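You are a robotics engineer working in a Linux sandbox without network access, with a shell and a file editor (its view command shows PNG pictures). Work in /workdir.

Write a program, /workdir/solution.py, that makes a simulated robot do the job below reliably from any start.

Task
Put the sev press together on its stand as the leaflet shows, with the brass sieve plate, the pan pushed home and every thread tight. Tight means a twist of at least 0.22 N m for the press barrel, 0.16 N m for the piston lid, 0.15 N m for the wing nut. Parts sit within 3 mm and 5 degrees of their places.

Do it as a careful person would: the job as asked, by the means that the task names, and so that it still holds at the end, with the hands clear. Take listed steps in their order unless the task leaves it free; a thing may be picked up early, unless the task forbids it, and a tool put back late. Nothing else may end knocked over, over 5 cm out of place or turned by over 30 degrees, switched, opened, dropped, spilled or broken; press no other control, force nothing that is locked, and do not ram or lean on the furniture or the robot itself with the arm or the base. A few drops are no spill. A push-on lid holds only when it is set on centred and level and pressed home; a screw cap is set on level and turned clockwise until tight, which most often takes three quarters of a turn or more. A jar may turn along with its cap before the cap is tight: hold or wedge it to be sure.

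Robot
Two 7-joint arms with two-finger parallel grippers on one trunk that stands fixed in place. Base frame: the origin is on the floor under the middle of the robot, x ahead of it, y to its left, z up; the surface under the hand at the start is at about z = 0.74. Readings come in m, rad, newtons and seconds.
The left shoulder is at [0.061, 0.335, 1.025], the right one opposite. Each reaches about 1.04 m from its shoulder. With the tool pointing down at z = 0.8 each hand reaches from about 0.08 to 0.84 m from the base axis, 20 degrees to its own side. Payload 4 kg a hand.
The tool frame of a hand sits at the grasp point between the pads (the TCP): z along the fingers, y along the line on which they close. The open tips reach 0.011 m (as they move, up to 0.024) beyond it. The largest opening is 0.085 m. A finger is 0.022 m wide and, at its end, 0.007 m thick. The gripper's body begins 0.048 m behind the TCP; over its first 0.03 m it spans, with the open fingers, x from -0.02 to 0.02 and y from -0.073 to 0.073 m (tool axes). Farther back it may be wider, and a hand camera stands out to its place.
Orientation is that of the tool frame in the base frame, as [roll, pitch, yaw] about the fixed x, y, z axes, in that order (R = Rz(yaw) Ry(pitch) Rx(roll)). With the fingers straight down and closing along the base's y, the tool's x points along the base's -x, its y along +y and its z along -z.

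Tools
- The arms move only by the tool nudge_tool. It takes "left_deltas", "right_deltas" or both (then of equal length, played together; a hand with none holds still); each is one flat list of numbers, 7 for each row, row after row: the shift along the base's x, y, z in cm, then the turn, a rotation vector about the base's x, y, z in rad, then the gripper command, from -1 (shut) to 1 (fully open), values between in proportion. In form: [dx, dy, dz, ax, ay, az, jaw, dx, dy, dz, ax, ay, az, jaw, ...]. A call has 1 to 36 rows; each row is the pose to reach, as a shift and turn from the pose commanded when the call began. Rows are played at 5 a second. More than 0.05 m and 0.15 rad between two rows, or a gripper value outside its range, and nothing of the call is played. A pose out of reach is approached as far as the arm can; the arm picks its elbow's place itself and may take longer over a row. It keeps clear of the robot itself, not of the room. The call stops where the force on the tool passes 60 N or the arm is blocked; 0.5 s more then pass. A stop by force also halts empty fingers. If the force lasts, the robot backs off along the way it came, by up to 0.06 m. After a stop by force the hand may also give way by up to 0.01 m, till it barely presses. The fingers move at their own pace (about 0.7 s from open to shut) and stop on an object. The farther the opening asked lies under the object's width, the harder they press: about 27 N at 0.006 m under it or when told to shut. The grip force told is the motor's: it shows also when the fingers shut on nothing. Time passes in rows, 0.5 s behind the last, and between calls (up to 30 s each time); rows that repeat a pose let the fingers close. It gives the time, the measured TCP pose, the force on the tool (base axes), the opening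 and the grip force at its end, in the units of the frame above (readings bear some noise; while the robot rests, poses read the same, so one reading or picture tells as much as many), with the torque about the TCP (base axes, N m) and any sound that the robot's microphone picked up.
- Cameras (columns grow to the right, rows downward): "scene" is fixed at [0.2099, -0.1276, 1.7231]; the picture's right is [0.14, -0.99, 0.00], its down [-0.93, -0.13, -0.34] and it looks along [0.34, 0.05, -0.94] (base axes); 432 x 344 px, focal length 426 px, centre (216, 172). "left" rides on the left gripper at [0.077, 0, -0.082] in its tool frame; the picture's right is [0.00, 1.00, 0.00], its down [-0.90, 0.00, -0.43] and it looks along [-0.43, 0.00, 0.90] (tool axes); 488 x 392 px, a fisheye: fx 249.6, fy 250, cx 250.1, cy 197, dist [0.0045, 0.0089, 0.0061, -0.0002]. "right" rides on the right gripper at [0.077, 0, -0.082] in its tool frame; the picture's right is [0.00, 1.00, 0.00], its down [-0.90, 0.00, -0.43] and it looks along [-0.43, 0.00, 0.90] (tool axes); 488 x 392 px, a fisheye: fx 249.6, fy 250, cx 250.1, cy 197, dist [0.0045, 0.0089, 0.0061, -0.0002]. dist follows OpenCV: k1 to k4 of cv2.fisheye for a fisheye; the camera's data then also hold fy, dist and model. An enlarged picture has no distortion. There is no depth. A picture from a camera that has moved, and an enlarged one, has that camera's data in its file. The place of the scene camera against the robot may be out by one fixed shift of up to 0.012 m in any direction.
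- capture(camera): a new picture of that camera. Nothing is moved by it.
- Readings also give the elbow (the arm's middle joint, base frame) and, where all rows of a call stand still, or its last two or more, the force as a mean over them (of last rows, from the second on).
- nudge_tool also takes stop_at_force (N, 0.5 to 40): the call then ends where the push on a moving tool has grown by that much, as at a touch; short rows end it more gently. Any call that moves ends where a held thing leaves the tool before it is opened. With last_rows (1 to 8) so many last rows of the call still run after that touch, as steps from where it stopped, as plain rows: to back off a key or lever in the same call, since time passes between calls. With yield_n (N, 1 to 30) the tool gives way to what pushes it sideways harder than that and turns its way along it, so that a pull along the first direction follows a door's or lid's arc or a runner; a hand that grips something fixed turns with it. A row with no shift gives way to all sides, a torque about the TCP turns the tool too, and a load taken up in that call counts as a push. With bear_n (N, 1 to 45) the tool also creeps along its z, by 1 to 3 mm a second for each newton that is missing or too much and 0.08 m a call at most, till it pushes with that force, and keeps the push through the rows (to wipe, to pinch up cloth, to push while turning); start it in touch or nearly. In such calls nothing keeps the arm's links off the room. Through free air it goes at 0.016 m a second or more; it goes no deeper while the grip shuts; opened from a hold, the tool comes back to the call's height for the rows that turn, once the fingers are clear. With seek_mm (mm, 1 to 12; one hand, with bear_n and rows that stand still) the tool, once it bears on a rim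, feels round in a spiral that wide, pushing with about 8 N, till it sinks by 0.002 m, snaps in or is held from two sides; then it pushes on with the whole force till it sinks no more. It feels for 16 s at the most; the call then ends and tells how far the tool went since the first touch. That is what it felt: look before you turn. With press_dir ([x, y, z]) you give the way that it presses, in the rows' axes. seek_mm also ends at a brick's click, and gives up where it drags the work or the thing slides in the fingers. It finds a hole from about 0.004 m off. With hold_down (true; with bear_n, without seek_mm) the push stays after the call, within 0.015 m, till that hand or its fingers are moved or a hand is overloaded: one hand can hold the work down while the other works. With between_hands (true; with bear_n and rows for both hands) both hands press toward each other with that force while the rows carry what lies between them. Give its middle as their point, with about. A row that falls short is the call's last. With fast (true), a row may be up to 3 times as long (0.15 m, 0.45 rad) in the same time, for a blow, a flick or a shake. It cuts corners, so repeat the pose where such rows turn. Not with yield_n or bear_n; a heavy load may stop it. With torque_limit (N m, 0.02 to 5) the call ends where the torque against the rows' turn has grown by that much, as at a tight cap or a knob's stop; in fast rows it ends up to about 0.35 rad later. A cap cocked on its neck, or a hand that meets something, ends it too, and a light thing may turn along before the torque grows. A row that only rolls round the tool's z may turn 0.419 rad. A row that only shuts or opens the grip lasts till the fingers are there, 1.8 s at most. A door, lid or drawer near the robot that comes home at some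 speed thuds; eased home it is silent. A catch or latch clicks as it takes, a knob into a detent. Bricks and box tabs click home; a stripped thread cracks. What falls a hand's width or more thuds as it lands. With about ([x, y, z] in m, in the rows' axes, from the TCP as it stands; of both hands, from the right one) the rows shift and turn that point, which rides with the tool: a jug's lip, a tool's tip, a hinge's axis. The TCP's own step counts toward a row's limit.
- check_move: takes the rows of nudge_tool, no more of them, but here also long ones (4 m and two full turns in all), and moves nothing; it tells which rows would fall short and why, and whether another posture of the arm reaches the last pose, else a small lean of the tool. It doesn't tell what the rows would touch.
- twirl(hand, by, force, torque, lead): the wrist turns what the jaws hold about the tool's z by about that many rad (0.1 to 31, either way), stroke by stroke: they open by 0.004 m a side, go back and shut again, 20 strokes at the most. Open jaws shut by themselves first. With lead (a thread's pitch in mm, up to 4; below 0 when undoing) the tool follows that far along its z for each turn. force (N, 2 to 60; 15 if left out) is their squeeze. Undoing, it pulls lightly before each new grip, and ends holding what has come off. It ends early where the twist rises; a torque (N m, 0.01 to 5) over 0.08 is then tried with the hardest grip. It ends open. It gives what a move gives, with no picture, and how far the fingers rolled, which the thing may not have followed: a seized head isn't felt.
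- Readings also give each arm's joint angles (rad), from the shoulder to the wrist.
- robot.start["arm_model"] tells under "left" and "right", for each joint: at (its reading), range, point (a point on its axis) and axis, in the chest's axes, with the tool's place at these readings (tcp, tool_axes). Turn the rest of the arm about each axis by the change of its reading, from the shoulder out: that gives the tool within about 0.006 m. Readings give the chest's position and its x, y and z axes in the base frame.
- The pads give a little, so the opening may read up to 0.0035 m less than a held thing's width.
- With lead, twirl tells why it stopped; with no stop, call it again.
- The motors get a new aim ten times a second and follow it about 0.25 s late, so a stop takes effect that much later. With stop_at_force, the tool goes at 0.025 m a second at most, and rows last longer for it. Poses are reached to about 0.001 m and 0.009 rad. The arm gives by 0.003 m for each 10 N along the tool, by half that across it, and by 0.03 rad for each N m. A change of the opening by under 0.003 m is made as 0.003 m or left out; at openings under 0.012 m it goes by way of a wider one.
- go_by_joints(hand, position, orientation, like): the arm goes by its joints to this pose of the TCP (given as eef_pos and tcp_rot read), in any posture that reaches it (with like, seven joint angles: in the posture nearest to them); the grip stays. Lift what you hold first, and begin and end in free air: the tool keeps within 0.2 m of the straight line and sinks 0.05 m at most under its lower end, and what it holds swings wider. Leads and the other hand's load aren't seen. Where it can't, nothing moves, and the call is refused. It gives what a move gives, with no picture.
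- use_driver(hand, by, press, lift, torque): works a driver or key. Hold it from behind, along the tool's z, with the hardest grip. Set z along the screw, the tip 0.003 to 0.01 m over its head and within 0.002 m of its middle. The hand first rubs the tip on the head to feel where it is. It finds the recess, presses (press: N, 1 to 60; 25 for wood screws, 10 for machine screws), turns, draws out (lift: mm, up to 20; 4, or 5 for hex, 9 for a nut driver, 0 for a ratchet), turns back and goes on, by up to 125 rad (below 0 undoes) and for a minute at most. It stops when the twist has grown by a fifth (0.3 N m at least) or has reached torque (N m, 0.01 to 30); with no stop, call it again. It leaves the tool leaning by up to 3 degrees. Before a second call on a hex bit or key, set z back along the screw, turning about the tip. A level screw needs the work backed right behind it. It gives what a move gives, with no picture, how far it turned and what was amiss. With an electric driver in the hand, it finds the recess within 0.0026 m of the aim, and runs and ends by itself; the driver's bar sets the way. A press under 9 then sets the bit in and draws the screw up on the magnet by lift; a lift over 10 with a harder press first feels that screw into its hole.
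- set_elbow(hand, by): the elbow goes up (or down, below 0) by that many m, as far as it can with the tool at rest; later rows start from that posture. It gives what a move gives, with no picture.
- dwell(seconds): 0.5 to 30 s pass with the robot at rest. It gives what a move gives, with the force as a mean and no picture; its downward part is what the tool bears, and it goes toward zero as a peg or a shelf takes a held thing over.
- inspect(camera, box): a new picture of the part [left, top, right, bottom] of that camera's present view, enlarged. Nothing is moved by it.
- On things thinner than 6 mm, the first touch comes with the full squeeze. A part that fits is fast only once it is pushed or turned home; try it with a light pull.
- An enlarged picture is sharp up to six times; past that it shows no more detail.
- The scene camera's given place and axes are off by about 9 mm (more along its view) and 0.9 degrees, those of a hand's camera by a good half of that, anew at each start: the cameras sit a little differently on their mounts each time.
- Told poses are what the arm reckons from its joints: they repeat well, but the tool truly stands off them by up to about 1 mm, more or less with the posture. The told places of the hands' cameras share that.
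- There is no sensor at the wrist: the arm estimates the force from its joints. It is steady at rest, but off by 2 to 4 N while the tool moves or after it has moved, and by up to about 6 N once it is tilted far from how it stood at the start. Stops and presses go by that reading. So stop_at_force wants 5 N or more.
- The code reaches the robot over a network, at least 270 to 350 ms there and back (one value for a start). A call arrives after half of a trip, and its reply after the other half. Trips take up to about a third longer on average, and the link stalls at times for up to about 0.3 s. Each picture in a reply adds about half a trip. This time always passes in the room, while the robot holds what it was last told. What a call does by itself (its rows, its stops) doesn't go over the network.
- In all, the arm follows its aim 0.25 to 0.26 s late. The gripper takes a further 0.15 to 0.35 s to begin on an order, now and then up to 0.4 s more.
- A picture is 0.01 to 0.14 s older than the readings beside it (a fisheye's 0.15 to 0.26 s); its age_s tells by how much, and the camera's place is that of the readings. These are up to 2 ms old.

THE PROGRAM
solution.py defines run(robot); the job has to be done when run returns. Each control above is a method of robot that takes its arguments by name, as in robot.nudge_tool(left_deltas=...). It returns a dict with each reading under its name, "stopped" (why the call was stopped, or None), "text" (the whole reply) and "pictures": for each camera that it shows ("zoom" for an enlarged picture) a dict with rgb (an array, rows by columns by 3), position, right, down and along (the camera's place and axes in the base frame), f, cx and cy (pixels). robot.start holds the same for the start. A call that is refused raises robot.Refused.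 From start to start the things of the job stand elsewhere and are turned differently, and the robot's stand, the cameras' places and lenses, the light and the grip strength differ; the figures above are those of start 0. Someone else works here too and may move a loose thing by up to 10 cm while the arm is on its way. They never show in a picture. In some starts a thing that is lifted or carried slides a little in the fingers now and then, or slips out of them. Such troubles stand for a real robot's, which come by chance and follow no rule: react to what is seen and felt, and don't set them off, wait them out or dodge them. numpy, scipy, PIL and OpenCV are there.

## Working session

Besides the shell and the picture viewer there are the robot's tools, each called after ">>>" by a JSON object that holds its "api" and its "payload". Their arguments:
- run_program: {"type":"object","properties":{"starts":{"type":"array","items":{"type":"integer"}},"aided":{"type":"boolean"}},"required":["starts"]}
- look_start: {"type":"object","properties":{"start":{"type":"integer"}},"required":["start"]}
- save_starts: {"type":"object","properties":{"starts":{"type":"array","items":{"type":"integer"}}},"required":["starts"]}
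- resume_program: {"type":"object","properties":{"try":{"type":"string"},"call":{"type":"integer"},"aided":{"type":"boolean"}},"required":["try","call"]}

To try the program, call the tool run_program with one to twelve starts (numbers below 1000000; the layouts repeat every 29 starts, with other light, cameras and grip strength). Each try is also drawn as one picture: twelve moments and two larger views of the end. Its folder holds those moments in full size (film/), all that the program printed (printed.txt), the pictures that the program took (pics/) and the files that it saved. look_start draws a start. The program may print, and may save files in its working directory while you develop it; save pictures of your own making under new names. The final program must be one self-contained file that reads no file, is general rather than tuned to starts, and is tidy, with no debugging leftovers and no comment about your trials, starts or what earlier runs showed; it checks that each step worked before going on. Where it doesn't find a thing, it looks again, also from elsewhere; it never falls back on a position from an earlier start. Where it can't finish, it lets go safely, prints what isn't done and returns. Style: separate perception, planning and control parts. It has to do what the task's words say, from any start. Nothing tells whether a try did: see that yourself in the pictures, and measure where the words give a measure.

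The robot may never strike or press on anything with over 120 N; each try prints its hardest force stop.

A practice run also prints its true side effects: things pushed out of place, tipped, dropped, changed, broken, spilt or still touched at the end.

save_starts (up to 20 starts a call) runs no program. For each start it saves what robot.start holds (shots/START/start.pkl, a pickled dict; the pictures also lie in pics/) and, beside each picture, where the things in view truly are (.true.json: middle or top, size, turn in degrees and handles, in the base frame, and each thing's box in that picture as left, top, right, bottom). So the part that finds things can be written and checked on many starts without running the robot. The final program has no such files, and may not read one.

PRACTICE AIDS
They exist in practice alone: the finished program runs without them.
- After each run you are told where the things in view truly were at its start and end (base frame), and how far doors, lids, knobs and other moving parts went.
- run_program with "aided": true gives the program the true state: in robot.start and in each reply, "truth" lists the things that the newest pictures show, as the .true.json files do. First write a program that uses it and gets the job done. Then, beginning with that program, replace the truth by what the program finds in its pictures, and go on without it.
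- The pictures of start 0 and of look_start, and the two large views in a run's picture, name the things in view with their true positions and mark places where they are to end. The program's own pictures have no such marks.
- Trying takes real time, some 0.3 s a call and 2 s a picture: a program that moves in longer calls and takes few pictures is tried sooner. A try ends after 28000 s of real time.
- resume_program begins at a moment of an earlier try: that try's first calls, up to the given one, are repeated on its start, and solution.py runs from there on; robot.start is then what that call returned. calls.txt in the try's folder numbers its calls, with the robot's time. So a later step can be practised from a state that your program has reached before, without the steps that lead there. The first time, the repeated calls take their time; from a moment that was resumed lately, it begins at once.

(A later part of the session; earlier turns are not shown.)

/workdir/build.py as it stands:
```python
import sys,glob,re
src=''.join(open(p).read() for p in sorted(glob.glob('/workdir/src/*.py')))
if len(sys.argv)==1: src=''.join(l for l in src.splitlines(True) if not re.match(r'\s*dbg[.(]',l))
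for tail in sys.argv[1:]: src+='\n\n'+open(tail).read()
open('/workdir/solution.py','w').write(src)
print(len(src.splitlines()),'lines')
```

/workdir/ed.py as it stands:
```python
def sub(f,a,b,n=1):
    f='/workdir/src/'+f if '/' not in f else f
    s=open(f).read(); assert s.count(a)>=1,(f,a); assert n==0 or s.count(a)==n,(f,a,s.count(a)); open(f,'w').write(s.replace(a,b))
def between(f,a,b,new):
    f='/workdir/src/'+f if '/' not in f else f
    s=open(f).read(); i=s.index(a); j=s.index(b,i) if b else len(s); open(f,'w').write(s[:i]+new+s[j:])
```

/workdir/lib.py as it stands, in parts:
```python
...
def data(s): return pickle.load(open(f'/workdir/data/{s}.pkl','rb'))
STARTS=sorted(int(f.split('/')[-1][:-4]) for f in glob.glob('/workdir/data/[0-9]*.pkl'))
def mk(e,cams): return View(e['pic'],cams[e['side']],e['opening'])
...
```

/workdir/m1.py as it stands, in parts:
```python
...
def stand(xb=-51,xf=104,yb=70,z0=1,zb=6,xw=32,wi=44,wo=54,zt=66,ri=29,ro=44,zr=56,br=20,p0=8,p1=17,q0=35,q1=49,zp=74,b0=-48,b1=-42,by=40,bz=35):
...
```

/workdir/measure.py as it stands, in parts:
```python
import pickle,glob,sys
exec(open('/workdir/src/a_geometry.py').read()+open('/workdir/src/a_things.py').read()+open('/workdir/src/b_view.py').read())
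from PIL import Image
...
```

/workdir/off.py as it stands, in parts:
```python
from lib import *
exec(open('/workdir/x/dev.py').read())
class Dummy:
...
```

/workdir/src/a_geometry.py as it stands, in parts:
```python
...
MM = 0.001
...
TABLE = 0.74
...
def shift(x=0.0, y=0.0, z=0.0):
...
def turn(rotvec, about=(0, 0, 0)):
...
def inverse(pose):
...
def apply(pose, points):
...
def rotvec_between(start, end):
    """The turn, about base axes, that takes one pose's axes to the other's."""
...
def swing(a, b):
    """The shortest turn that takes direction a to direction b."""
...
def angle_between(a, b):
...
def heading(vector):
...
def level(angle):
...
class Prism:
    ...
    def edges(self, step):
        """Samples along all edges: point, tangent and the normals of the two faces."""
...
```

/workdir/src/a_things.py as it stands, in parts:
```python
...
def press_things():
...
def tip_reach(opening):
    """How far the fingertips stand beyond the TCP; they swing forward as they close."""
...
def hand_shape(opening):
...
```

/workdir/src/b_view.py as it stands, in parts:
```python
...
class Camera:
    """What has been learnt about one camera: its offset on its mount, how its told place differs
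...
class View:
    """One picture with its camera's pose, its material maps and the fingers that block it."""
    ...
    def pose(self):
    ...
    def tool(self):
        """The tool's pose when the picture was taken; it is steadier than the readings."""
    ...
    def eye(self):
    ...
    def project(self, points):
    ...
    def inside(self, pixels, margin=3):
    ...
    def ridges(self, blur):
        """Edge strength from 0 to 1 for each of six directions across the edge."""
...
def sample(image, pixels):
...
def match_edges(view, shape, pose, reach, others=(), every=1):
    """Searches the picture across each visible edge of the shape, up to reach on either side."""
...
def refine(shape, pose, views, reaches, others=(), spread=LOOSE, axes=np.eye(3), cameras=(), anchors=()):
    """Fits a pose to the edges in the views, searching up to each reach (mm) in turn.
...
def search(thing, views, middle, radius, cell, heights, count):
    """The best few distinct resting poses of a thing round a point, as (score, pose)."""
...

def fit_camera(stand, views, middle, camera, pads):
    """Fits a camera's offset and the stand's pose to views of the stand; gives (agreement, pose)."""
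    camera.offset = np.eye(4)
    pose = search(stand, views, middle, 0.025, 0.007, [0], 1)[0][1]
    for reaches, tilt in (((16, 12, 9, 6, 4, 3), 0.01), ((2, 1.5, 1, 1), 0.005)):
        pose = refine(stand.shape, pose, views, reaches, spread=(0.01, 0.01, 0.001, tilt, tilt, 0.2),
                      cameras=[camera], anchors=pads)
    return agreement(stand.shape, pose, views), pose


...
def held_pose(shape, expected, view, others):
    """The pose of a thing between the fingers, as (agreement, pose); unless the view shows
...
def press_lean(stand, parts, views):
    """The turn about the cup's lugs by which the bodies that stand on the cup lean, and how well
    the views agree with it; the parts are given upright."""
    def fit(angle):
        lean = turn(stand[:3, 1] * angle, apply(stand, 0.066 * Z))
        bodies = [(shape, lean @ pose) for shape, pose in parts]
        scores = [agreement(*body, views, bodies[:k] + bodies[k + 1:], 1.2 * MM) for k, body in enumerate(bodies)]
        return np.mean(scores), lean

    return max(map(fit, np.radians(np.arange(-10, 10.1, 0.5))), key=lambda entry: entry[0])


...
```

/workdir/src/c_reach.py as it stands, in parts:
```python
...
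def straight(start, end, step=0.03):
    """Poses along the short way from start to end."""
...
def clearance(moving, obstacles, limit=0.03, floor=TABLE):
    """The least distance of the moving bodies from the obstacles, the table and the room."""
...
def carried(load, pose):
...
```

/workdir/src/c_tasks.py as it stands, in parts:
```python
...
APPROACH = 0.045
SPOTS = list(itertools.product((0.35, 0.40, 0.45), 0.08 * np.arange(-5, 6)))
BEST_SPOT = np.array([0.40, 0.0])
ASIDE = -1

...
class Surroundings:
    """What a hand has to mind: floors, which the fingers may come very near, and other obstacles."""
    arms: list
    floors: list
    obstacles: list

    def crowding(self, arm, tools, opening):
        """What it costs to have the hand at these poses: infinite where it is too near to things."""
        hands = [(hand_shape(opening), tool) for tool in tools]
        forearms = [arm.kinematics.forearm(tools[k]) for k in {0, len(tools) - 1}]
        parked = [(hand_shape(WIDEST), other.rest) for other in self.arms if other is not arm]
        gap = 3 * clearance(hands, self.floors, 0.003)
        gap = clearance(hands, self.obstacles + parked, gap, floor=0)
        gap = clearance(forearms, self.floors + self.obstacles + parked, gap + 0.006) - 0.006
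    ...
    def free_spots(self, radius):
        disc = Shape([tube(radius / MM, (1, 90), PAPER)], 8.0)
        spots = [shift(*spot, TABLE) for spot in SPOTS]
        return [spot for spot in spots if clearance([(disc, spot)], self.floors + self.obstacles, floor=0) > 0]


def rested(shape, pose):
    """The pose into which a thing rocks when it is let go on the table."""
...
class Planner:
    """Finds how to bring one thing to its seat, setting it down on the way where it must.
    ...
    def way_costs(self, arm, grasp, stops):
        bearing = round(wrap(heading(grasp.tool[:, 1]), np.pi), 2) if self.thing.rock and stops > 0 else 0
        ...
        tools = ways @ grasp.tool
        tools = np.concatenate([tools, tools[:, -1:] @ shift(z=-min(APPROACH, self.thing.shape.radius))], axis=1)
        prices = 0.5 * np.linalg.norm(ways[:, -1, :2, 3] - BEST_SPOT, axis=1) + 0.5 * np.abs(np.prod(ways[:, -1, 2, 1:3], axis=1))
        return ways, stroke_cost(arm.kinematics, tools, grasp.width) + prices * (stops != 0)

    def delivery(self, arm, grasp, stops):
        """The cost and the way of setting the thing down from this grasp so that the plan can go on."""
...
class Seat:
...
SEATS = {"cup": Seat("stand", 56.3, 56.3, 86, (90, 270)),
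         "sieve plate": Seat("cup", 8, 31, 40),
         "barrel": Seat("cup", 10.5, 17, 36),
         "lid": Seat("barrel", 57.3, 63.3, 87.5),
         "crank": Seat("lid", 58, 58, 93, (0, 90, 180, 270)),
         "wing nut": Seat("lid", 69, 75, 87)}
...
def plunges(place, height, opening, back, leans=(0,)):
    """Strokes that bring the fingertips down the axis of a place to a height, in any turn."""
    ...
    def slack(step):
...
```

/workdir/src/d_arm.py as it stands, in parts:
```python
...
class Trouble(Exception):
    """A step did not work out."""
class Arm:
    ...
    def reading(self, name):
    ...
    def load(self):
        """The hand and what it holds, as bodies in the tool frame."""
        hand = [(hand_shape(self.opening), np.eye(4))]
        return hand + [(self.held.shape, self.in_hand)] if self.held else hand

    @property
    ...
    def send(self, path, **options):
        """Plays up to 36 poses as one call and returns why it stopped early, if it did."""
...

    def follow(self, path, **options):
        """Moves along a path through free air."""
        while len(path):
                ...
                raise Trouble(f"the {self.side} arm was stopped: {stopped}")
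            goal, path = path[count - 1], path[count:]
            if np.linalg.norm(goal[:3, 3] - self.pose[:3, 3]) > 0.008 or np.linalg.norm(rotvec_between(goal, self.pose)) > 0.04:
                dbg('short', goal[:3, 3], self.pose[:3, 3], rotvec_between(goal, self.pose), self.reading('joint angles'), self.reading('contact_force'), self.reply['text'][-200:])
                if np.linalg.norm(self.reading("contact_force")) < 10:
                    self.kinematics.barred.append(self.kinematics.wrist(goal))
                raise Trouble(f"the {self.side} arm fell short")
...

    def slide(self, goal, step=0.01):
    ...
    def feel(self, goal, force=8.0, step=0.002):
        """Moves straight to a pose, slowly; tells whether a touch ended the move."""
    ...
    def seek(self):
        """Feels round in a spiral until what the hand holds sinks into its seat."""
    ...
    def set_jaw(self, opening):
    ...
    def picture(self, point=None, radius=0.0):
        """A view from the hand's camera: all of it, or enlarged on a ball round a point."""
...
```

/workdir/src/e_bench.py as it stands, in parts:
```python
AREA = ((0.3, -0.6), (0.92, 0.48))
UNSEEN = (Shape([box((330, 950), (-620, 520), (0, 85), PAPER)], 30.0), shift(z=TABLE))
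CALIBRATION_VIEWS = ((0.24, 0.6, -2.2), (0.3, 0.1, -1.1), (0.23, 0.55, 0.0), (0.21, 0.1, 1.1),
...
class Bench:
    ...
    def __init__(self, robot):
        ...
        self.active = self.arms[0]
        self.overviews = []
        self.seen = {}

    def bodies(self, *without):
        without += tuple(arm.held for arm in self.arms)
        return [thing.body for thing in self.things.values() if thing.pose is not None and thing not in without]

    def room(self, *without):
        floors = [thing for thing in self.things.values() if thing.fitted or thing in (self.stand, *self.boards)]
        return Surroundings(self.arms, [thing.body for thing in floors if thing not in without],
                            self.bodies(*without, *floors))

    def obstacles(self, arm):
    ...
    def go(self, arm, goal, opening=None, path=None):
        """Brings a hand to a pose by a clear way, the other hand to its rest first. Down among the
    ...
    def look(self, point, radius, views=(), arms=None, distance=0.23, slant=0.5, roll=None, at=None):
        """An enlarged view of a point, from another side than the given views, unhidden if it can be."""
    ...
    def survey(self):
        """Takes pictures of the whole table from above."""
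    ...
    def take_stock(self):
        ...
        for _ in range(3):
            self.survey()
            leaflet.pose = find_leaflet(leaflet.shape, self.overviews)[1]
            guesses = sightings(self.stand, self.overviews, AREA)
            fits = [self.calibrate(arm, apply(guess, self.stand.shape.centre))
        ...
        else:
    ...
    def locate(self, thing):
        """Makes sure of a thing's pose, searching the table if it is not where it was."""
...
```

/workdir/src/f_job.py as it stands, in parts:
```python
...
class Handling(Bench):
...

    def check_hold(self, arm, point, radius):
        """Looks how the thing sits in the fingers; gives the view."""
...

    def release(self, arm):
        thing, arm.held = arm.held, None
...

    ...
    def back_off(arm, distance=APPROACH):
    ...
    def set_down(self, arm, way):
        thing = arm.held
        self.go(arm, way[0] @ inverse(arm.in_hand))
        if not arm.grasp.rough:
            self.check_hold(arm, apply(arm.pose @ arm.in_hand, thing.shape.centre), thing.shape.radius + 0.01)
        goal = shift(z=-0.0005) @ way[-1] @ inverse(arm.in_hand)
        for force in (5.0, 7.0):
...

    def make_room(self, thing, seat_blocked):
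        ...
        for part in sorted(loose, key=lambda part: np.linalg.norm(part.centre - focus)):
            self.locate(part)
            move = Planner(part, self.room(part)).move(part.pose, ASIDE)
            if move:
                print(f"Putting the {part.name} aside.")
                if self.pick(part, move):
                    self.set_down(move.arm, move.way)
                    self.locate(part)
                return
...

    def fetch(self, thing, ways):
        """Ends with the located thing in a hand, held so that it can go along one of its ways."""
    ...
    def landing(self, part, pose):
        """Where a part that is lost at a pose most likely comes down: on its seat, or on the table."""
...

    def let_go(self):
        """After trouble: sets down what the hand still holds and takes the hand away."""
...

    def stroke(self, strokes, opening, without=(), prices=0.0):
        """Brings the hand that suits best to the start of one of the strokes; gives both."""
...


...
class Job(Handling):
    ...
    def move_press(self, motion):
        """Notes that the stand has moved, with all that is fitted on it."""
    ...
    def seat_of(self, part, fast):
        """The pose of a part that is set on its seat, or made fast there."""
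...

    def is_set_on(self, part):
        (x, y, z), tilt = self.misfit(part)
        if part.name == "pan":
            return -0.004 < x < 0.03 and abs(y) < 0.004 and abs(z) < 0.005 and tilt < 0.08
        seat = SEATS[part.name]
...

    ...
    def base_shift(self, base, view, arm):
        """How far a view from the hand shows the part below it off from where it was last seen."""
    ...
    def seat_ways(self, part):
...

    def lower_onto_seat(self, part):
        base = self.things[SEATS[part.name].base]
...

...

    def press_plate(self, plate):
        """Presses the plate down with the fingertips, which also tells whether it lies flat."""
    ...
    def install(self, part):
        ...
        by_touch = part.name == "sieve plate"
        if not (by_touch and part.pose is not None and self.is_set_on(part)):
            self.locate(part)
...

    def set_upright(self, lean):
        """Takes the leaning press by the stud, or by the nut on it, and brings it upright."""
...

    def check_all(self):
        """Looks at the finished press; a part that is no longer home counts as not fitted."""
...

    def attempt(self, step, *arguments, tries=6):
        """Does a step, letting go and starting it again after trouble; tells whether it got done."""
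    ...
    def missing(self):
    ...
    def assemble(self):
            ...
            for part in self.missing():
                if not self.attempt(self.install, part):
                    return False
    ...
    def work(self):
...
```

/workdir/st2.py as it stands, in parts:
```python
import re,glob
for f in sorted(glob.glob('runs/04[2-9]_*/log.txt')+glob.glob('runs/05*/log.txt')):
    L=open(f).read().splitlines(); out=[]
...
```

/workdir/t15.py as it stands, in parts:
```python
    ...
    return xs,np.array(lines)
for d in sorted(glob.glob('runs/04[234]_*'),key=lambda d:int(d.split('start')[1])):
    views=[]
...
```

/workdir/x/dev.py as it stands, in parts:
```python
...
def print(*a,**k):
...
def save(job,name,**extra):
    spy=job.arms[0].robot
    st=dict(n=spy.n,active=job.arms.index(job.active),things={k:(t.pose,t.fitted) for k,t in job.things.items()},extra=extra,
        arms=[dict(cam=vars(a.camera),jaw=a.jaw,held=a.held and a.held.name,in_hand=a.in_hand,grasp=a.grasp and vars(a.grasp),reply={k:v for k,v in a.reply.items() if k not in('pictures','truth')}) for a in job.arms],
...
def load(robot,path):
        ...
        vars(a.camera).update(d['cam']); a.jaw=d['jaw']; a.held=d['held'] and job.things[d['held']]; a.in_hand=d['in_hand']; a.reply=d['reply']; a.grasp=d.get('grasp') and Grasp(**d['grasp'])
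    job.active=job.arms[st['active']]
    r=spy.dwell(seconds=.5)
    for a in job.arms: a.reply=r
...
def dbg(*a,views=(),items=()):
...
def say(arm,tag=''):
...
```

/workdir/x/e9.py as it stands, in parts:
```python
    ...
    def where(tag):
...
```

```bash
cd /workdir; cp -r src bak_044; python - <<'E'
from ed import *
# table edge
sub('src/b_view.py','''def fit_camera(stand''','''def front_edge(views):
    """Where the table ends toward the robot: at the farthest line that runs right across the overviews."""
    places, found = np.arange(0.15, 0.47, 0.003), []
    for view in views:
        pixels = view.project(np.array([[(x, view.eye[1] + y, TABLE) for x in places]
                                        for y in np.linspace(-0.12, 0.12, 25)]))
        lines = np.median(sample(view.ridges(1.0).max(axis=0), pixels) * view.inside(pixels), axis=0)
        found.append(places[lines > 0.3].max(initial=places[0]))
    return float(np.median(found))


def fit_camera(stand''')
sub('src/c_tasks.py','''SPOTS = list(itertools.product((0.35, 0.40, 0.45), 0.08 * np.arange(-5, 6)))
BEST_SPOT = np.array([0.40, 0.0])
''','')
sub('src/c_tasks.py','''    """What a hand has to mind: floors, which the fingers may come very near, and other obstacles."""
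    arms: list
    floors: list
    obstacles: list
''','''    """What a hand has to mind: floors, which the fingers may come very near, other obstacles and
    the table's front edge."""
    arms: list
    floors: list
    obstacles: list
    edge: float

    @property
    def best_spot(self):
        return np.array([max(self.edge + 0.15, 0.4), 0.0])
''')
sub('src/c_tasks.py','''        spots = [shift(*spot, TABLE) for spot in SPOTS]
''','''        spots = [shift(*(self.best_spot + (x, 0.08 * k)), TABLE) for x in (-0.05, 0, 0.05) for k in range(-5, 6)]
''')
sub('src/c_tasks.py','''        prices = 0.5 * np.linalg.norm(ways[:, -1, :2, 3] - BEST_SPOT, axis=1) + 0.5 * np.abs(np.prod(ways[:, -1, 2, 1:3], axis=1))
''','''        remote = np.linalg.norm(ways[:, -1, :2, 3] - self.room.best_spot, axis=1)
        prices = 0.5 * (remote + np.abs(np.prod(ways[:, -1, 2, 1:3], axis=1)))
''')
sub('src/e_bench.py','''AREA = ((0.3, -0.6), (0.92, 0.48))
''','')
sub('src/e_bench.py','''        self.overviews = []
        self.seen = {}
''','''        self.overviews = []
        self.seen = {}
        self.edge = None

    @property
    def area(self):
        return (self.edge, -0.6), (0.92, 0.48)
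''')
sub('src/e_bench.py','''self.bodies(*without, *floors))''','''self.bodies(*without, *floors), self.edge)''')
sub('src/e_bench.py','''            self.survey()
            leaflet.pose =''','''            self.survey()
            self.edge = front_edge(self.overviews)
            leaflet.pose =''')
s=open('src/e_bench.py').read().replace('AREA','self.area'); open('src/e_bench.py','w').write(s)
sub('x/dev.py',"st=dict(n=spy.n,","st=dict(n=spy.n,edge=job.edge,")
sub('x/dev.py',"    job.active=job.arms[st['active']]\n","    job.active=job.arms[st['active']]; job.edge=st.get('edge') or job.things['small board'].pose[0,3]-.385\n")
E
cat off.py t5.py; sed -n 1,61p src/a_things.py; sed -n 138,176p src/a_things.py
```

```text
from lib import *
exec(open('/workdir/x/dev.py').read())
class Dummy:
    Refused=KeyError
    def __init__(s,st): s.start=st['start']; s.r=dict(st['arms'][0]['reply']); s.r.update({k:v for k,v in st['arms'][1]['reply'].items() if k.startswith('right')})
    def dwell(s,**k): return s.r
def offline(path): return load(Dummy(pickle.load(open(path,'rb'))),path)[0]
from lib import *
class A:
    def __init__(s,st,side):
        s.side=side; s.kinematics=Kinematics(st['arm_model'][side],st['chest position']); s.rest=shift(.42,.38*s.kinematics.outward,1.06)@turn(Z*np.pi)@DOWN
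T0=press_things()
for s in map(int,sys.argv[1:]):
    d,cams,sp=calibrated(s); T={t.name:t for t in T0}; res=pickle.load(open(f'data/found{s}.pkl','rb'))
    st=pickle.load(open(f'shots/{s}/start.pkl','rb')); arms=[A(st,k) for k in('left','right')]
    for k,t in T.items():
        t.pose=res.get(k); t.fitted=False
    T['stand'].pose=sp
    vs=[mk(x,cams) for x in d['views'] if x['tag']=='press barrel']
    if knurl_balance(T['barrel'].pose,vs)<0: T['barrel'].pose=T['barrel'].pose@turn(X*np.pi,T['barrel'].shape.centre)
    for k in('large board','small board'):
        tr=d['truth'][NAMES[k]]; T[k].pose=shift(*tr['centre'][:2],TABLE)@turn(Z*np.radians(tr['yaw']+90))
    for k in PINCHES: T[k].pose=settled(T[k].shape,T[k].pose,[T[b].body for b in('large board','small board')])
    def room(*w):
        isf=lambda t:t.fitted or 'board' in t.name or t.name=='stand'
        return Surroundings(arms,[t.body for t in T.values() if isf(t) and t not in w],[t.body for t in T.values() if t not in w and not isf(t)])
    stand=T['stand']; others=[t.body for t in T.values() if t is not stand]
    step=stand_shift(stand,arms,others,.012)*.88; line=f'{s} shift {(step*1e3).round()}'
    if step.any():
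        k,p=drags(stand.pose,step); b=room(stand).best_stroke(k,.036,p); line+=f' drag {b is not None}'; stand.pose=shift(*step)@stand.pose
    line+=f" slack {max(a.kinematics.slack(shift(*stand.pose[:3,3]+HIGHEST_WORK*Z)@DOWN,True) for a in arms)*1e3:.0f}"
    line+=f" push {room(T['pan']).best_stroke(pushes(stand.pose@PAN_HOME),0) is not None}"
    for n in ['pan','cup','sieve plate','barrel','lid','crank','wing nut']:
        th=T[n]
        ways=pan_ways(th.shape,stand.pose,[t.body for t in T.values() if t not in(th,stand)]) if n=='pan' else ways_down(SEATS[n],T[SEATS[n].base].pose)
        line+=f' | {n.split()[-1]}:'
        for it in range(4):
            t0=time.time(); pl=Planner(th,room(th),ways); m,stops=pl.next_move()
            if m is None:
                line+=f' NONE seat{int(bool(pl.seat_in_reach()))}'; m=pl.move(th.pose,ASIDE); stops=-1
                if m is None or not pl.seat_in_reach(): line+=' STUCK'; break
            lean=lambda p:np.degrees(np.arccos(-(p@m.grasp.tool)[2,2]))
            line+=f' [{stops}{m.arm.side[0]} c{m.cost:.1f} {lean(m.source):.0f}>{lean(m.way[0]):.0f} w{m.grasp.width*1e3:.0f}'+(f' {time.time()-t0:.0f}s' if time.time()-t0>3 else '')+']'
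            if not stops: break
            th.pose=rested(th.shape,m.way[-1])
            if stops<0:
                r=min(th.rests,key=lambda r:abs(r[0][2,2]-th.pose[2,2])+abs(r[0][2,1]-th.pose[2,1])*(th.folds==1))[0]; th.pose=shift(*th.centre[:2],TABLE)@r
        th.pose=stand.pose@PAN_HOME if n=='pan' else T[SEATS[n].base].pose@shift(z=SEATS[n].final*MM)@turn(Z*np.radians(SEATS[n].turns[0])); th.fitted=True
    print(line,flush=True)
def stand_shape():
    prisms = [box((-50, 105), (-70, 70), (3, 7.5), GREEN, rounding=1.2),
              box((20, 30), (-5, 5), (0, 3), GREEN),
              tube(45, (55.7, 66), GREEN, bore=29.4, rounding=0.8),
              box((-48.8, -42.2), (-41.7, 41.7), (7.5, 28.5), GREEN, rounding=1.0)]
    for side in (1, -1):
        prisms += [box((-29.7, 29.7), (side * 42.2, side * 53.7), (7.5, 66), GREEN, rounding=1.2),
                   box((-22.3, 22.3), (side * 36, side * 44), (55.7, 66), GREEN, rounding=1.0)]
        prisms += [box((end * 6.7, end * 14.9), (side * 33, side * 50), (66, 74.1), GREEN, rounding=1.2)
                   for end in (1, -1)]
    return Shape(prisms, 3.0)


def pan_shape():
    inner = rectangle((-48.7, 48.7), (-39.2, 39.2), 7.2)
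    return Shape([Prism(rectangle((-50, 50), (-40.5, 40.5), 8.5), (3, 18), STEEL, inner, rounding=0.3),
                  Prism(rectangle((-49, 49), (-39.5, 39.5), 7.5), (0, 3.2), STEEL, rounding=3.0),
                  box((50, 53.4), (-13, 13), (6.4, 42), STEEL)], 2.5)


def cup_shape():
    lugs = [box((side * 27, side * 42.8), (-5.9, 5.9), (10, 17.9), BRASS, rounding=0.6) for side in (1, -1)]
    return Shape([tube(29.05, (7, 24), BRASS, bore=25.8, rounding=0.8),
                  tube(28.7, (0, 8), BRASS, bore=19)] + lugs)


def plate_shape(material):
    return Shape([tube(24.7, (0, 2.7), material, rounding=0.8)], 1.5)


def barrel_shape():
    return Shape([tube(25, (0, 75), BRASS, bore=22.5, rounding=0.8)])


def board_shape(half, fittings=()):
    return Shape([box((-half, half), (-half, half), (0, 10), WOOD, rounding=1.0), *fittings], 5.0)


def railed_board_shape():
    return board_shape(100, [box((-66, -54), (5, 85), (10, 17), WOOD), tube(2.8, (10, 17), WOOD, centre=(-60, -60))])


def leaflet_shape():
    lean = turn(Y * 0.47)
    return Shape([box((-2, 0), (-210, 210), (0, 297), PAPER, frame=lean)], 6.0)


def spindle_prisms():
    """The top of the lid's spindle: the collar, the square for the crank and the stud for the nut."""
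    return [tube(9, (54.9, 58), STEEL),
            box((-3.9, 3.9), (-3.9, 3.9), (58, 67.4), STEEL, rounding=0.2),
            tube(3, (67.4, 79.5), STEEL, rounding=1.2)]


def lid_shape():
    return Shape([tube(21, (0, 9), STEEL, rounding=1.5),
                  tube(29.7, (5.8, 21.5), BRASS, rounding=1.5),
                  tube(10.1, (21.5, 30.6), BRASS, rounding=0.8),
                  tube(6.1, (30.6, 54.9), STEEL), *spindle_prisms()], 1.5)


def tip_reach(opening):
    """How far the fingertips stand beyond the TCP; they swing forward as they close."""
    return 0.0244 - 0.0572 + np.sqrt(0.0572 ** 2 - (opening / 2 - 0.0051) ** 2)


def pad_prisms(opening):
    half, tip = opening / 2 / MM, tip_reach(opening) / MM
    face = rectangle((-11, 11), (tip - 37.5, tip), 3.0)
    return [Prism(face, sorted((side * half, side * (half + 6.7))), BLACK, frame=turn(X * np.pi / 2), rounding=0.3)
            for side in (1, -1)]


@functools.lru_cache(maxsize=None)
def gripper_shapes(millimetres):
    half, tip = millimetres / 2, tip_reach(millimetres * MM) / MM
    fingers = pad_prisms(millimetres * MM) + [box((-20, 20), (-30, 30), (-85, -48), BLACK)]
    link = [(half + 1, tip - 39), (7, -62), (7, -85), (60 + half / 4, -92 + (42 - half) / 2.2),
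            (61 + half / 4, -72 + (42 - half) / 2.2), (half + 33, tip - 38), (half + 14, tip - 36)]
    link = cv2.convexHull(np.float32(link))[:, 0]
    for side in (1, -1):
        fingers += [box((-7.5, 7.5), (side * (half + 6), side * (half + 14)), (tip - 40, tip - 6), BLACK),
                    Prism(link, (-19.5, 19.5), BLACK, frame=turn(Z * side * np.pi / 2) @ turn(X * np.pi / 2))]
    wrist = [Prism(circle(43, sides=12), (-140, -78), BLACK),
             Prism(circle(56, sides=12), (-310, -138), BLACK),
             box((-63, -36), (-29, 29), (-135, -78), BLACK),
             box((36, 88), (-52, 52), (-176, -131), BLACK),
             box((-20, 20), (-20, 20), (-34, 3), BLACK, frame=shift(0.077, 0, -0.079) @ turn(-Y * 0.445))]
    return Shape(fingers, 6.0), Shape(fingers + wrist, 6.0)


def finger_shape(opening):
    """The part of the hand that its own camera sees."""
    return gripper_shapes(int(round(np.clip(opening, 0, WIDEST) / MM)))[0]


def hand_shape(opening):
    return gripper_shapes(int(round(np.clip(opening, 0, WIDEST) / MM)))[1]
```

```bash
cd /workdir; cat > t16.py <<'E'
import json,numpy as np,cv2,glob,pickle,sys,re,os
from off import *
cases=[]
W={'barrel':.0496,'lid':.0588,'crank':.02,'cup':.0577,'pan':.003,'wing nut':.035,'sieve plate':.049}
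for d in sorted(glob.glob('runs/04[234]_*')):
    pk=sorted(glob.glob(d+'/[0-9]*.pkl'),key=lambda f:int(os.path.basename(f)[:-4]))
    if not pk: continue
    st=pickle.load(open(pk[-1],'rb'))
    ins=[int(l.split()[0]) for l in open(d+'/calls.txt') if 'inspect' in l]; zs=sorted(glob.glob(d+'/pics/*zoom*.json'))
    L=open(d+'/log.txt').read().splitlines()
    for i,l in enumerate(L):
        m=re.match(r'(\d+) in hand (.*?) ([\d.]+)(mm)? at\[(.*?)\] tilt(\d+) yaw(\S+) err\[(.*?)\] T(\d+),\S+ d\[(.*?)\] ([\d.]+)deg',l)
        if not m or int(m[6])>14 or m[2] in('pan',): continue
        if abs(int(m[6])-float(m[11]))>1.5: continue
        side=[x for x in L[:i] if ' plan ' in x and ('left' in x or 'right' in x)][-1]; side=int(' right ' in side)
        op=float(re.search(r'grip ([\d.]+)mm',[x for x in L[:i] if ' grip ' in x][-1])[1])*1e-3
        f=zs[ins.index(int(m[1]))]
        at=np.array(m[5].split(),float)*1e-3
        cases.append(dict(tag=f'{d[5:]} {m[1]} {m[2]}',name=m[2],f=f,cam=st['arms'][side]['cam'],op=op,exp=at-np.array(m[10].split(),float)*1e-3,true=at-np.array(m[8].split(),float)*1e-3,T=int(m[9]),yaw=float(m[7]),seat=' base ' in L[i+1]))
pickle.dump(cases,open('data/held.pkl','wb')); print(len(cases))
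E
python t16.py
cat > t17.py <<'E'
import json,numpy as np,cv2,glob,pickle,sys,re,os
from off import *
T={t.name:t for t in press_things()}; out=[]
def agree(shape,pose,view,inner,width=0.7*MM):
    m=match_edges(view,shape,pose,2*width)
    if m is None: return 0
    best=(m.strength*np.exp(-0.5*(m.offsets/width)**2)).max(axis=1)
    return np.average(best,weights=np.where(m.edges.outline,1.0,inner))
for c in pickle.load(open('data/held.pkl','rb')):
    j=json.load(open(c['f'])); j['rgb']=cv2.imread(c['f'][:-4]+'png')[...,::-1]; cam=Camera(); vars(cam).update(c['cam']); view=View(j,cam,c['op']); th=T[c['name']]; sh=th.shape
    ex=shift(*c['exp'])@turn(Z*np.radians(c['yaw']))@shift(*-sh.centre); axes=view.tool[:3,:3]
    P=[refine(sh,ex,[view],(3,2,1.5,1,1),(),(0.001,0.0005,0.001,0.01,0.03,0.02),axes)]
    for tilt in (0,0.13,-0.13):
        P.append(refine(sh,turn(axes[:,1]*tilt,apply(view.tool,0.012*Z))@ex,[view],(8,5,3,2,1.5,1) if not tilt else (5,3,2,1.5,1),(),(0.005,0.001,0.005,0.02,0.2,0.05),axes))
    out.append((c['tag'],c['seat'],[(np.linalg.norm(apply(p,sh.centre)-c['true'])*1e3,abs(np.degrees(angle_between(p[:3,2],Z))-c['T']),[agree(sh,p,view,w) for w in (0.15,0.5,1.0)]) for p in P]))
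pickle.dump(out,open('data/held_out.pkl','wb'))
E
time python t17.py; cat > t18.py <<'E'
import pickle,numpy as np
out=pickle.load(open('data/held_out.pkl','rb'))
for n in (2,4):
 for w in range(3):
  for mg in (1.03,1.06,1.1,1.2):
    bad=[]
    for tag,seat,P in out:
        k=max(range(n),key=lambda k:P[k][2][w]*(mg if k==0 else 1 if k==1 else 1/mg))
        if P[k][0]>2.9 or P[k][1]>2.5: bad.append((tag,seat,k))
    o=[b for b in bad if 'start17' not in b[0]]
    print(n,w,mg,len(bad)-len(o),len(o),[f"{b[0][9:]}{'S'*b[1]}:{b[2]}" for b in o][:6])
E
python t18.py
```

```text
189
2 0 1.03 11 16 ['2 360 lid:1', '2 439 lid:1', '6 489 wing nutS:1', '7 580 wing nutS:1', '9 210 barrel:1', '9 304 lid:0']
2 0 1.06 11 11 ['2 360 lid:1', '2 439 lid:1', '9 210 barrel:1', '9 304 lid:0', '10 252 barrelS:1', '14 223 barrel:1']
2 0 1.1 11 9 ['2 360 lid:1', '2 439 lid:1', '9 304 lid:0', '10 252 barrelS:1', '14 223 barrel:1', '19 295 lid:1']
2 0 1.2 10 7 ['2 360 lid:1', '9 304 lid:0', '10 252 barrelS:1', '14 223 barrel:1', '21 239 barrel:0', '22 439 crankS:0']
2 1 1.03 11 16 ['2 360 lid:1', '2 439 lid:1', '6 489 wing nutS:1', '7 264 barrelS:1', '7 580 wing nutS:1', '9 210 barrel:1']
2 1 1.06 11 10 ['2 360 lid:1', '2 439 lid:1', '9 210 barrel:1', '9 304 lid:0', '10 252 barrelS:1', '14 223 barrel:1']
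2 1 1.1 11 8 ['2 360 lid:1', '2 439 lid:1', '9 304 lid:0', '10 252 barrelS:1', '14 223 barrel:1', '21 239 barrel:0']
2 1 1.2 6 7 ['2 360 lid:1', '9 304 lid:0', '10 252 barrelS:1', '14 223 barrel:1', '21 239 barrel:0', '22 439 crankS:0']
2 2 1.03 11 14 ['2 360 lid:1', '2 439 lid:1', '7 264 barrelS:1', '7 580 wing nutS:1', '9 210 barrel:1', '9 304 lid:0']
2 2 1.06 11 9 ['2 360 lid:1', '2 439 lid:1', '9 210 barrel:1', '9 304 lid:0', '10 252 barrelS:1', '14 223 barrel:1']
2 2 1.1 11 8 ['2 360 lid:1', '2 439 lid:1', '9 304 lid:0', '10 252 barrelS:1', '14 223 barrel:1', '21 239 barrel:0']
2 2 1.2 5 8 ['2 360 lid:1', '9 304 lid:0', '10 252 barrelS:1', '13 278 lid:0', '14 223 barrel:1', '21 239 barrel:0']
4 0 1.03 12 23 ['11 227 barrelS:2', '2 360 lid:1', '2 439 lid:1', '6 228 barrelS:2', '6 489 wing nutS:1', '7 580 wing nutS:1']
4 0 1.06 12 14 ['2 360 lid:1', '2 439 lid:1', '6 228 barrelS:2', '9 210 barrel:1', '9 304 lid:0', '10 252 barrelS:1']
4 0 1.1 12 11 ['2 360 lid:1', '2 439 lid:1', '6 228 barrelS:2', '9 304 lid:0', '10 252 barrelS:1', '14 223 barrel:1']
4 0 1.2 10 7 ['2 360 lid:1', '9 304 lid:0', '10 252 barrelS:1', '14 223 barrel:1', '21 239 barrel:0', '22 439 crankS:0']
4 1 1.03 12 20 ['11 227 barrelS:2', '2 360 lid:1', '2 439 lid:1', '6 228 barrelS:2', '6 489 wing nutS:1', '7 264 barrelS:1']
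4 1 1.06 12 10 ['2 360 lid:1', '2 439 lid:1', '9 210 barrel:1', '9 304 lid:0', '10 252 barrelS:1', '14 223 barrel:1']
4 1 1.1 12 8 ['2 360 lid:1', '2 439 lid:1', '9 304 lid:0', '10 252 barrelS:1', '14 223 barrel:1', '21 239 barrel:0']
4 1 1.2 6 7 ['2 360 lid:1', '9 304 lid:0', '10 252 barrelS:1', '14 223 barrel:1', '21 239 barrel:0', '22 439 crankS:0']
4 2 1.03 12 16 ['11 227 barrelS:2', '2 360 lid:1', '2 439 lid:1', '7 264 barrelS:1', '7 580 wing nutS:1', '9 210 barrel:1']
4 2 1.06 12 9 ['2 360 lid:1', '2 439 lid:1', '9 210 barrel:1', '9 304 lid:0', '10 252 barrelS:1', '14 223 barrel:1']
4 2 1.1 12 8 ['2 360 lid:1', '2 439 lid:1', '9 304 lid:0', '10 252 barrelS:1', '14 223 barrel:1', '21 239 barrel:0']
4 2 1.2 5 8 ['2 360 lid:1', '9 304 lid:0', '10 252 barrelS:1', '13 278 lid:0', '14 223 barrel:1', '21 239 barrel:0']
real	0m20.729s
user	0m20.374s
sys	0m0.176s
```

```bash
cd /workdir; python - <<'E'
import pickle,numpy as np
np.set_printoptions(precision=2,suppress=True)
for tag,seat,P in pickle.load(open('data/held_out.pkl','rb')):
    if any(k in tag for k in('22 439','22 448','7 414','14 223','2 360 ','9 304','21 239','17 265','17 337','17 342','17 347','17 374','13 278')): print(tag,seat,' | '.join(f'e{p[0]:.1f} t{p[1]:.0f} {np.array(p[2])}' for p in P))
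E
```

```text
042_start2 360 lid False e4.3 t0 [0.21 0.21 0.21] | e3.0 t1 [0.47 0.43 0.4 ] | e4.6 t5 [0.46 0.39 0.34] | e3.0 t1 [0.47 0.43 0.4 ]
042_start7 414 crank False e2.0 t2 [0.4  0.38 0.36] | e0.8 t1 [0.39 0.37 0.36] | e1.2 t0 [0.39 0.37 0.36] | e0.7 t1 [0.4  0.38 0.37]
042_start9 304 lid False e3.0 t0 [0.55 0.5  0.45] | e3.1 t0 [0.55 0.5  0.45] | e3.5 t6 [0.52 0.44 0.38] | e4.5 t6 [0.49 0.39 0.32]
043_start13 278 lid False e3.8 t4 [0.27 0.27 0.28] | e0.5 t1 [0.35 0.34 0.33] | e0.5 t1 [0.35 0.34 0.33] | e0.4 t1 [0.35 0.34 0.33]
043_start14 223 barrel False e1.3 t1 [0.36 0.36 0.36] | e3.5 t3 [0.44 0.44 0.44] | e3.5 t3 [0.44 0.44 0.44] | e0.8 t4 [0.36 0.36 0.35]
044_start17 265 barrel True e0.3 t0 [0.31 0.32 0.33] | e6.5 t5 [0.43 0.42 0.4 ] | e6.6 t5 [0.43 0.41 0.4 ] | e2.0 t6 [0.23 0.24 0.25]
044_start17 337 barrel True e4.9 t4 [0.23 0.23 0.24] | e8.5 t1 [0.32 0.32 0.31] | e8.0 t3 [0.34 0.34 0.33] | e2.4 t4 [0.32 0.32 0.32]
044_start17 342 barrel True e8.7 t6 [0.17 0.19 0.2 ] | e12.2 t2 [0.25 0.26 0.26] | e12.3 t2 [0.24 0.25 0.26] | e3.6 t2 [0.19 0.21 0.23]
044_start17 347 barrel False e12.8 t14 [0.09 0.12 0.15] | e5.4 t0 [0.24 0.25 0.26] | e10.1 t12 [0.1  0.13 0.15] | e11.5 t9 [0.1  0.12 0.14]
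044_start17 374 barrel True e5.3 t8 [0.26 0.27 0.29] | e5.8 t6 [0.25 0.26 0.28] | e9.8 t0 [0.37 0.34 0.31] | e1.4 t1 [0.26 0.27 0.29]
044_start21 239 barrel False e3.4 t1 [0.33 0.33 0.33] | e6.1 t1 [0.36 0.36 0.36] | e5.4 t3 [0.35 0.35 0.35] | e4.4 t2 [0.36 0.36 0.36]
044_start22 439 crank True e5.5 t5 [0.48 0.46 0.43] | e3.0 t1 [0.47 0.45 0.43] | e2.7 t1 [0.47 0.45 0.43] | e5.0 t3 [0.48 0.46 0.43]
044_start22 448 crank False e4.5 t3 [0.39 0.37 0.35] | e1.4 t0 [0.39 0.38 0.37] | e1.0 t0 [0.39 0.38 0.37] | e2.2 t0 [0.38 0.37 0.36]
```

```bash
cd /workdir; python - <<'E'
from ed import *
# follow: one more go before giving up
sub('src/d_arm.py','''            goal, path = path[count - 1], path[count:]
            if np.linalg.norm(goal[:3, 3] - self.pose[:3, 3]) > 0.008 or np.linalg.norm(rotvec_between(goal, self.pose)) > 0.04:
''','''            goal, path = path[count - 1], path[count:]
            if not self.is_at(goal):
                self.send(straight(self.pose, goal, 0.005)[:36], stop_at_force=15)
            if not self.is_at(goal):
''')
sub('src/d_arm.py','''    def follow(self, path''','''    def is_at(self, goal):
        return (np.linalg.norm(goal[:3, 3] - self.pose[:3, 3]) < 0.008
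                and np.linalg.norm(rotvec_between(goal, self.pose)) < 0.04)

    def follow(self, path''')
sub('src/d_arm.py','''        """The hand and what it holds, as bodies in the tool frame."""
        hand = [(hand_shape(self.opening), np.eye(4))]
        return hand + [(self.held.shape, self.in_hand)] if self.held else hand
''','''        """The hand and what it holds, as bodies in the tool frame. From a rough pinch a thing may
        swing down until it hangs."""
        bodies = [(hand_shape(self.opening), np.eye(4))]
        if self.held:
            bodies.append((self.held.shape, self.in_hand))
        if self.held and self.grasp.rough:
            pinch = (tip_reach(self.opening) - 0.01) * Z
            x, _, z = apply(self.in_hand, self.held.shape.centre) - pinch
            bodies.append((self.held.shape, turn(-Y * np.arctan2(x, max(z, 0.01)), pinch) @ self.in_hand))
        return bodies
''')
# hold check
between('src/f_job.py','    def check_hold(','    def release(','''    def check_hold(self, arm, point=None, radius=0.0):
        """Looks how the thing sits in the fingers; gives the view, which takes in a ball round a
        point if one is given."""
        thing = arm.held
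        if not arm.gripping:
            raise Trouble(f"the {thing.name} has slipped out")
        if point is None:
            point, radius = apply(arm.pose @ arm.in_hand, thing.shape.centre), thing.shape.radius + 0.015
        view = arm.picture(point, radius)
        score, pose = held_pose(thing.shape, view.tool @ arm.in_hand, view, self.bodies())
        dbg('in hand', thing.name, score / thing.match, pose, view.tool @ arm.in_hand, views=[view], items=[(thing.shape, pose)] + self.bodies())
        arm.in_hand = inverse(view.tool) @ pose
        return view

''')
sub('src/f_job.py','''        self.go(arm, way[0] @ inverse(arm.in_hand))
        if not arm.grasp.rough:
            self.check_hold(arm, apply(arm.pose @ arm.in_hand, thing.shape.centre), thing.shape.radius + 0.01)
''','''        above = way[0] @ inverse(arm.in_hand)
        lowest = min(shape.lowest(pose) for shape, pose in carried(arm.load[1:], above))
        self.go(arm, shift(z=max(TABLE + 0.02 - lowest, 0)) @ above)
        if not arm.grasp.rough:
            self.check_hold(arm)
''')
between('src/f_job.py','    def let_go(','    def stroke(','''    def put_back(self, arm):
        """Sets what the hand still holds on a free spot."""
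        arm.send(straight(arm.pose, shift(z=0.03) @ arm.pose, 0.005), stop_at_force=15)
        if arm.gripping:
            arm.held.pose = rested(arm.held.shape, arm.pose @ arm.in_hand)
            way = Planner(arm.held, self.room(arm.held)).delivery(arm, arm.grasp, ASIDE)[1]
            if way is None:
                raise Trouble(f"there is no free spot for the {arm.held.name}")
            self.set_down(arm, way)

    def let_go(self):
        """After trouble: sets down what the hand holds, if need be right below, and takes the hand away."""
        arm = self.active
        if arm.held and arm.gripping:
            try:
                self.put_back(arm)
            except Trouble as trouble:
                print(f"Trouble: {trouble}.")
            if not arm.held:
                return
        if arm.held and arm.gripping:
            arm.feel(shift(z=TABLE - arm.pose[2, 3]) @ arm.pose, 6.0)
        if arm.held:
            arm.held.pose, arm.held = self.landing(arm.held, arm.pose @ arm.in_hand), None
        if arm.gripping:
            arm.set_jaw(arm.opening + 0.012)
        self.back_off(arm)

''')
between('src/f_job.py','    def lower_onto_seat(','    def press_plate(','''    def beside(self, arm, above):
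        """A clear place near the one above a seat, where the press does not stand behind the held part."""
        inward = heading(arm.kinematics.shoulder - above[:3, 3])
        tools = [shift(*(0.07 * level(inward + angle) + rise * Z)) @ above @ inverse(arm.in_hand)
                 for rise in (0.015, 0.05) for angle in (0, 0.8, -0.8)]
        return max(tools, key=lambda tool: (arm.kinematics.slack(tool) > 0,
                                            clearance(carried(arm.load, tool), self.obstacles(arm), 0.012)))

    def lower_onto_seat(self, part):
        base = self.things[SEATS[part.name].base]
        move = self.fetch(part, lambda: self.seat_ways(part))
        arm, (above, seated) = move.arm, move.way
        for spin in (0, 0, 0.04, -0.04):
            self.go(arm, self.beside(arm, above))
            self.check_hold(arm)
            goal = above @ turn(Z * spin)
            if not part.folds:
                held = arm.pose @ arm.in_hand
                goal[:3, :3] = (turn(swing(held[:3, 2], goal[:3, 2])) @ held)[:3, :3]
            tool = goal @ inverse(arm.in_hand)
            if arm.kinematics.slack(tool) < -0.004:
                raise Trouble(f"the {part.name} has turned in the fingers")
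            self.go(arm, tool)
            view = arm.picture(above[:3, 3], min(0.065, 2 * part.shape.radius))
            tool = shift(*self.base_shift(base, view, arm)) @ tool
            arm.slide(tool)
            if self.descend(arm, seated):
                return self.release(arm)
            arm.slide(tool, 0.005)
        raise Trouble(f"the {part.name} does not go onto its seat")

    @staticmethod
    def descend(arm, seated):
        """Lowers the held part until it touches; tells whether it has come down to its seat, and
        near where that was seen."""
        def height():
            return (arm.pose @ arm.in_hand)[2, 3] - seated[2, 3]

        start = arm.pose
        touched = arm.feel(shift(z=-height() - 0.014) @ start, 6.0, 0.001)
        dbg('descend', height(), arm.reading('contact_force'), arm.reply['stopped'])
        if not touched:
            raise Trouble(f"the {arm.held.name} met nothing where its seat should be")
        if height() > 0.0022 and arm.gripping:
            arm.seek()
            dbg('seek', height(), (arm.pose - start)[:2, 3])
        if not arm.gripping:
            raise Trouble(f"the {arm.held.name} has slipped out")
        return height() <= 0.0022 and np.linalg.norm((arm.pose - start)[:2, 3]) < 0.003

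''')
sub('src/f_job.py','''            self.locate(part)
        if not self.is_set_on(part):
            if part.name == "crank":''','''            try:
                self.locate(part)
            finally:
                if part.pose is None:
                    part.pose = self.seat_of(part, False)
        if not self.is_set_on(part):
            if part.name == "crank":''')
between('src/f_job.py','    def set_upright(','    def check_all(','''    def set_upright(self, part, lean):
        """Takes the leaning press by its top (the barrel's rim, the stud or the nut on it) and
        brings it upright."""
        lid, crank, nut = (self.things[name] for name in ("lid", "crank", "wing nut"))
        height, width, bearer = (0.074, 0.01, nut if self.is_set_on(nut) else lid) if part is lid else (0.069, 0.05, self.stand)
        top = apply(part.pose, height * Z)
        aside = shift(*(apply(lean, top) - top))
        place = shift(*top) @ turn(Z * heading(bearer.pose[:, 0]))
        strokes = [[aside @ above, aside @ down, down] for above, down in plunges(place, 0.0, width, 0.025)[::6]]
        arm, (_, leaning, upright) = self.stroke(strokes, width + 0.03, [part, *(part is lid) * (crank, nut)])
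        if arm.feel(leaning):
            raise Trouble("the hand met something on its way to the top of the press")
        arm.set_jaw(width - 0.01)
        arm.feel(upright, 15.0, 0.001)
        arm.set_jaw(width + 0.03)
        self.back_off(arm, 0.025)

    def review(self):
        """Finds the stand again, and sees to it that the press stands upright in it."""
        before = self.stand.pose
        try:
            self.locate(self.stand)
            motion = self.stand.pose @ inverse(before)
        finally:
            self.stand.pose = before
        self.move_press(motion)
        barrel, lid = self.things["barrel"], self.things["lid"]
        if not barrel.fitted:
            return
        parts = [barrel, lid] if lid.fitted or self.is_set_on(lid) else [barrel]
        for _ in range(3):
            views = []
            for _ in range(2):
                views.append(self.look(apply(barrel.pose, 0.057 * Z), 0.075, views, distance=0.27, slant=0.7, at=parts[-1]))
            score, lean = press_lean(self.stand.pose, [part.body for part in parts], views)
            dbg('lean', score, np.degrees(angle_between(lean[:3, 2], Z)), views=views, items=[(parts[-1].shape, lean @ parts[-1].pose)])
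            if angle_between(lean[:3, 2], Z) < 0.025:
                return
            print("Setting the press upright.")
            self.set_upright(parts[-1], lean)
        raise Trouble("the press leans")

''')
sub('src/f_job.py','''    def is_set_on(self, part):
''','''    def is_set_on(self, part):
        if part.pose is None:
            return False
''')
sub('src/f_job.py','''by_touch and part.pose is not None and self''','''by_touch and self''')
sub('src/f_job.py','''self.attempt(self.install, part):''','''self.attempt(self.install, part, tries=14):''')
sub('src/f_job.py','''*arguments, tries=6)''','''*arguments, tries)''')
sub('src/b_view.py','np.radians(np.arange(-10, 10.1, 0.5))','np.radians(np.arange(-14, 14.1, 0.5))')
E
grep -n "lean" runs/04[234]*/log.txt | grep " lean [0-9.]* [0-9.m]*$" | awk '{print $3,$4}' | tr '\n' ';'; ls runs/044_start23/*.pkl; grep "==" runs/044_start23/log.txt | cut -c1-30 | tr '\n' ';'; ls x
```

```text
0.24 0.50;0.21 0.50;0.21 0.50;0.21 0.50;0.22 1.00;0.26 0.50;0.29 0.50;0.25 0.50;0.25 0.50;0.23 0.50;0.29 0.50;0.23 0.50;0.23 0.0mm;0.27 0.0mm;0.26 0.0mm;0.20 0.50;0.26 0.0mm;0.26 0.0mm;0.23 0.0mm;0.23 0.0mm;0.20 0.0mm;0.26 0.0mm;0.25 0.50;0.27 0.50;0.23 0.50;0.19 0.0mm;0.30 0.50;0.27 0.0mm;0.23 0.50;0.24 1.00;0.22 0.50;0.27 0.0mm;0.25 0.0mm;0.22 0.0mm;0.28 0.0mm;0.27 0.50;0.22 0.0mm;0.25 0.0mm;0.25 0.0mm;0.21 0.0mm;runs/044_start23/124.pkl
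runs/044_start23/138.pkl
runs/044_start23/164.pkl
runs/044_start23/168.pkl
runs/044_start23/187.pkl
runs/044_start23/192.pkl
runs/044_start23/234.pkl
runs/044_start23/257.pkl
runs/044_start23/280.pkl
runs/044_start23/338.pkl
runs/044_start23/375.pkl
runs/044_start23/395.pkl
runs/044_start23/422.pkl
runs/044_start23/426.pkl
runs/044_start23/447.pkl
runs/044_start23/547.pkl
runs/044_start23/570.pkl
runs/044_start23/95.pkl
95 == stock cpu 86 rss 327 clo;124 == pan on cpu 91 rss 327 c;138 == pan cpu 92 rss 327 cloc;164 == cup on cpu 98 rss 327 c;168 == cup cpu 98 rss 328 cloc;187 == sieve plate on cpu 100 ;192 == sieve plate cpu 100 rss;234 == barrel on cpu 110 rss 3;257 == barrel cpu 111 rss 340 ;280 == trouble cpu 125 rss 344;338 == trouble cpu 157 rss 354;375 == lid on cpu 164 rss 354 ;395 == lid cpu 165 rss 354 clo;422 == crank on cpu 170 rss 35;426 == crank cpu 171 rss 354 c;447 == wing nut on cpu 176 rss;547 == wing nut cpu 177 rss 35;570 == end cpu 181 rss 354 clo;dev.py
e1.py
e2.py
e3.py
e4.py
e5.py
e6.py
e7.py
e8.py
e9.py
fit.py
gather.py
n1.py
n10.py
n2.py
n3.py
n4.py
n5.py
n6.py
n7.py
n8.py
n9.py
```

```bash
cd /workdir; cat > x/u1.py <<'E'
def shove(job,height,gap,by):
    st=job.stand.pose; d=st[:3,0]
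    place=shift(*(apply(job.things['barrel'].pose,height*Z)-gap*d))@turn(Z*heading(d))
    arm,(ab,dn)=job.stroke(plunges(place,0,0,.03)[::6],0.0,[job.things['crank']]*0)
    arm.feel(dn); arm.feel(shift(*by*d)@dn,12.,.001); say(arm,'shoved'); arm.slide(dn); arm.slide(ab)
def run(robot):
    job,_=load(robot,'/workdir/runs/044_start23/257.pkl')
    shove(job,.065,.048,.026)
    job.review()
    job.work()
    shove(job,.045,.05,.024)
    job.attempt(job.check_all,tries=2); print([p.name for p in job.missing()])
    job.go(job.active,job.active.rest)
E
python build.py x/dev.py x/u1.py
```

```text
2558 lines
```

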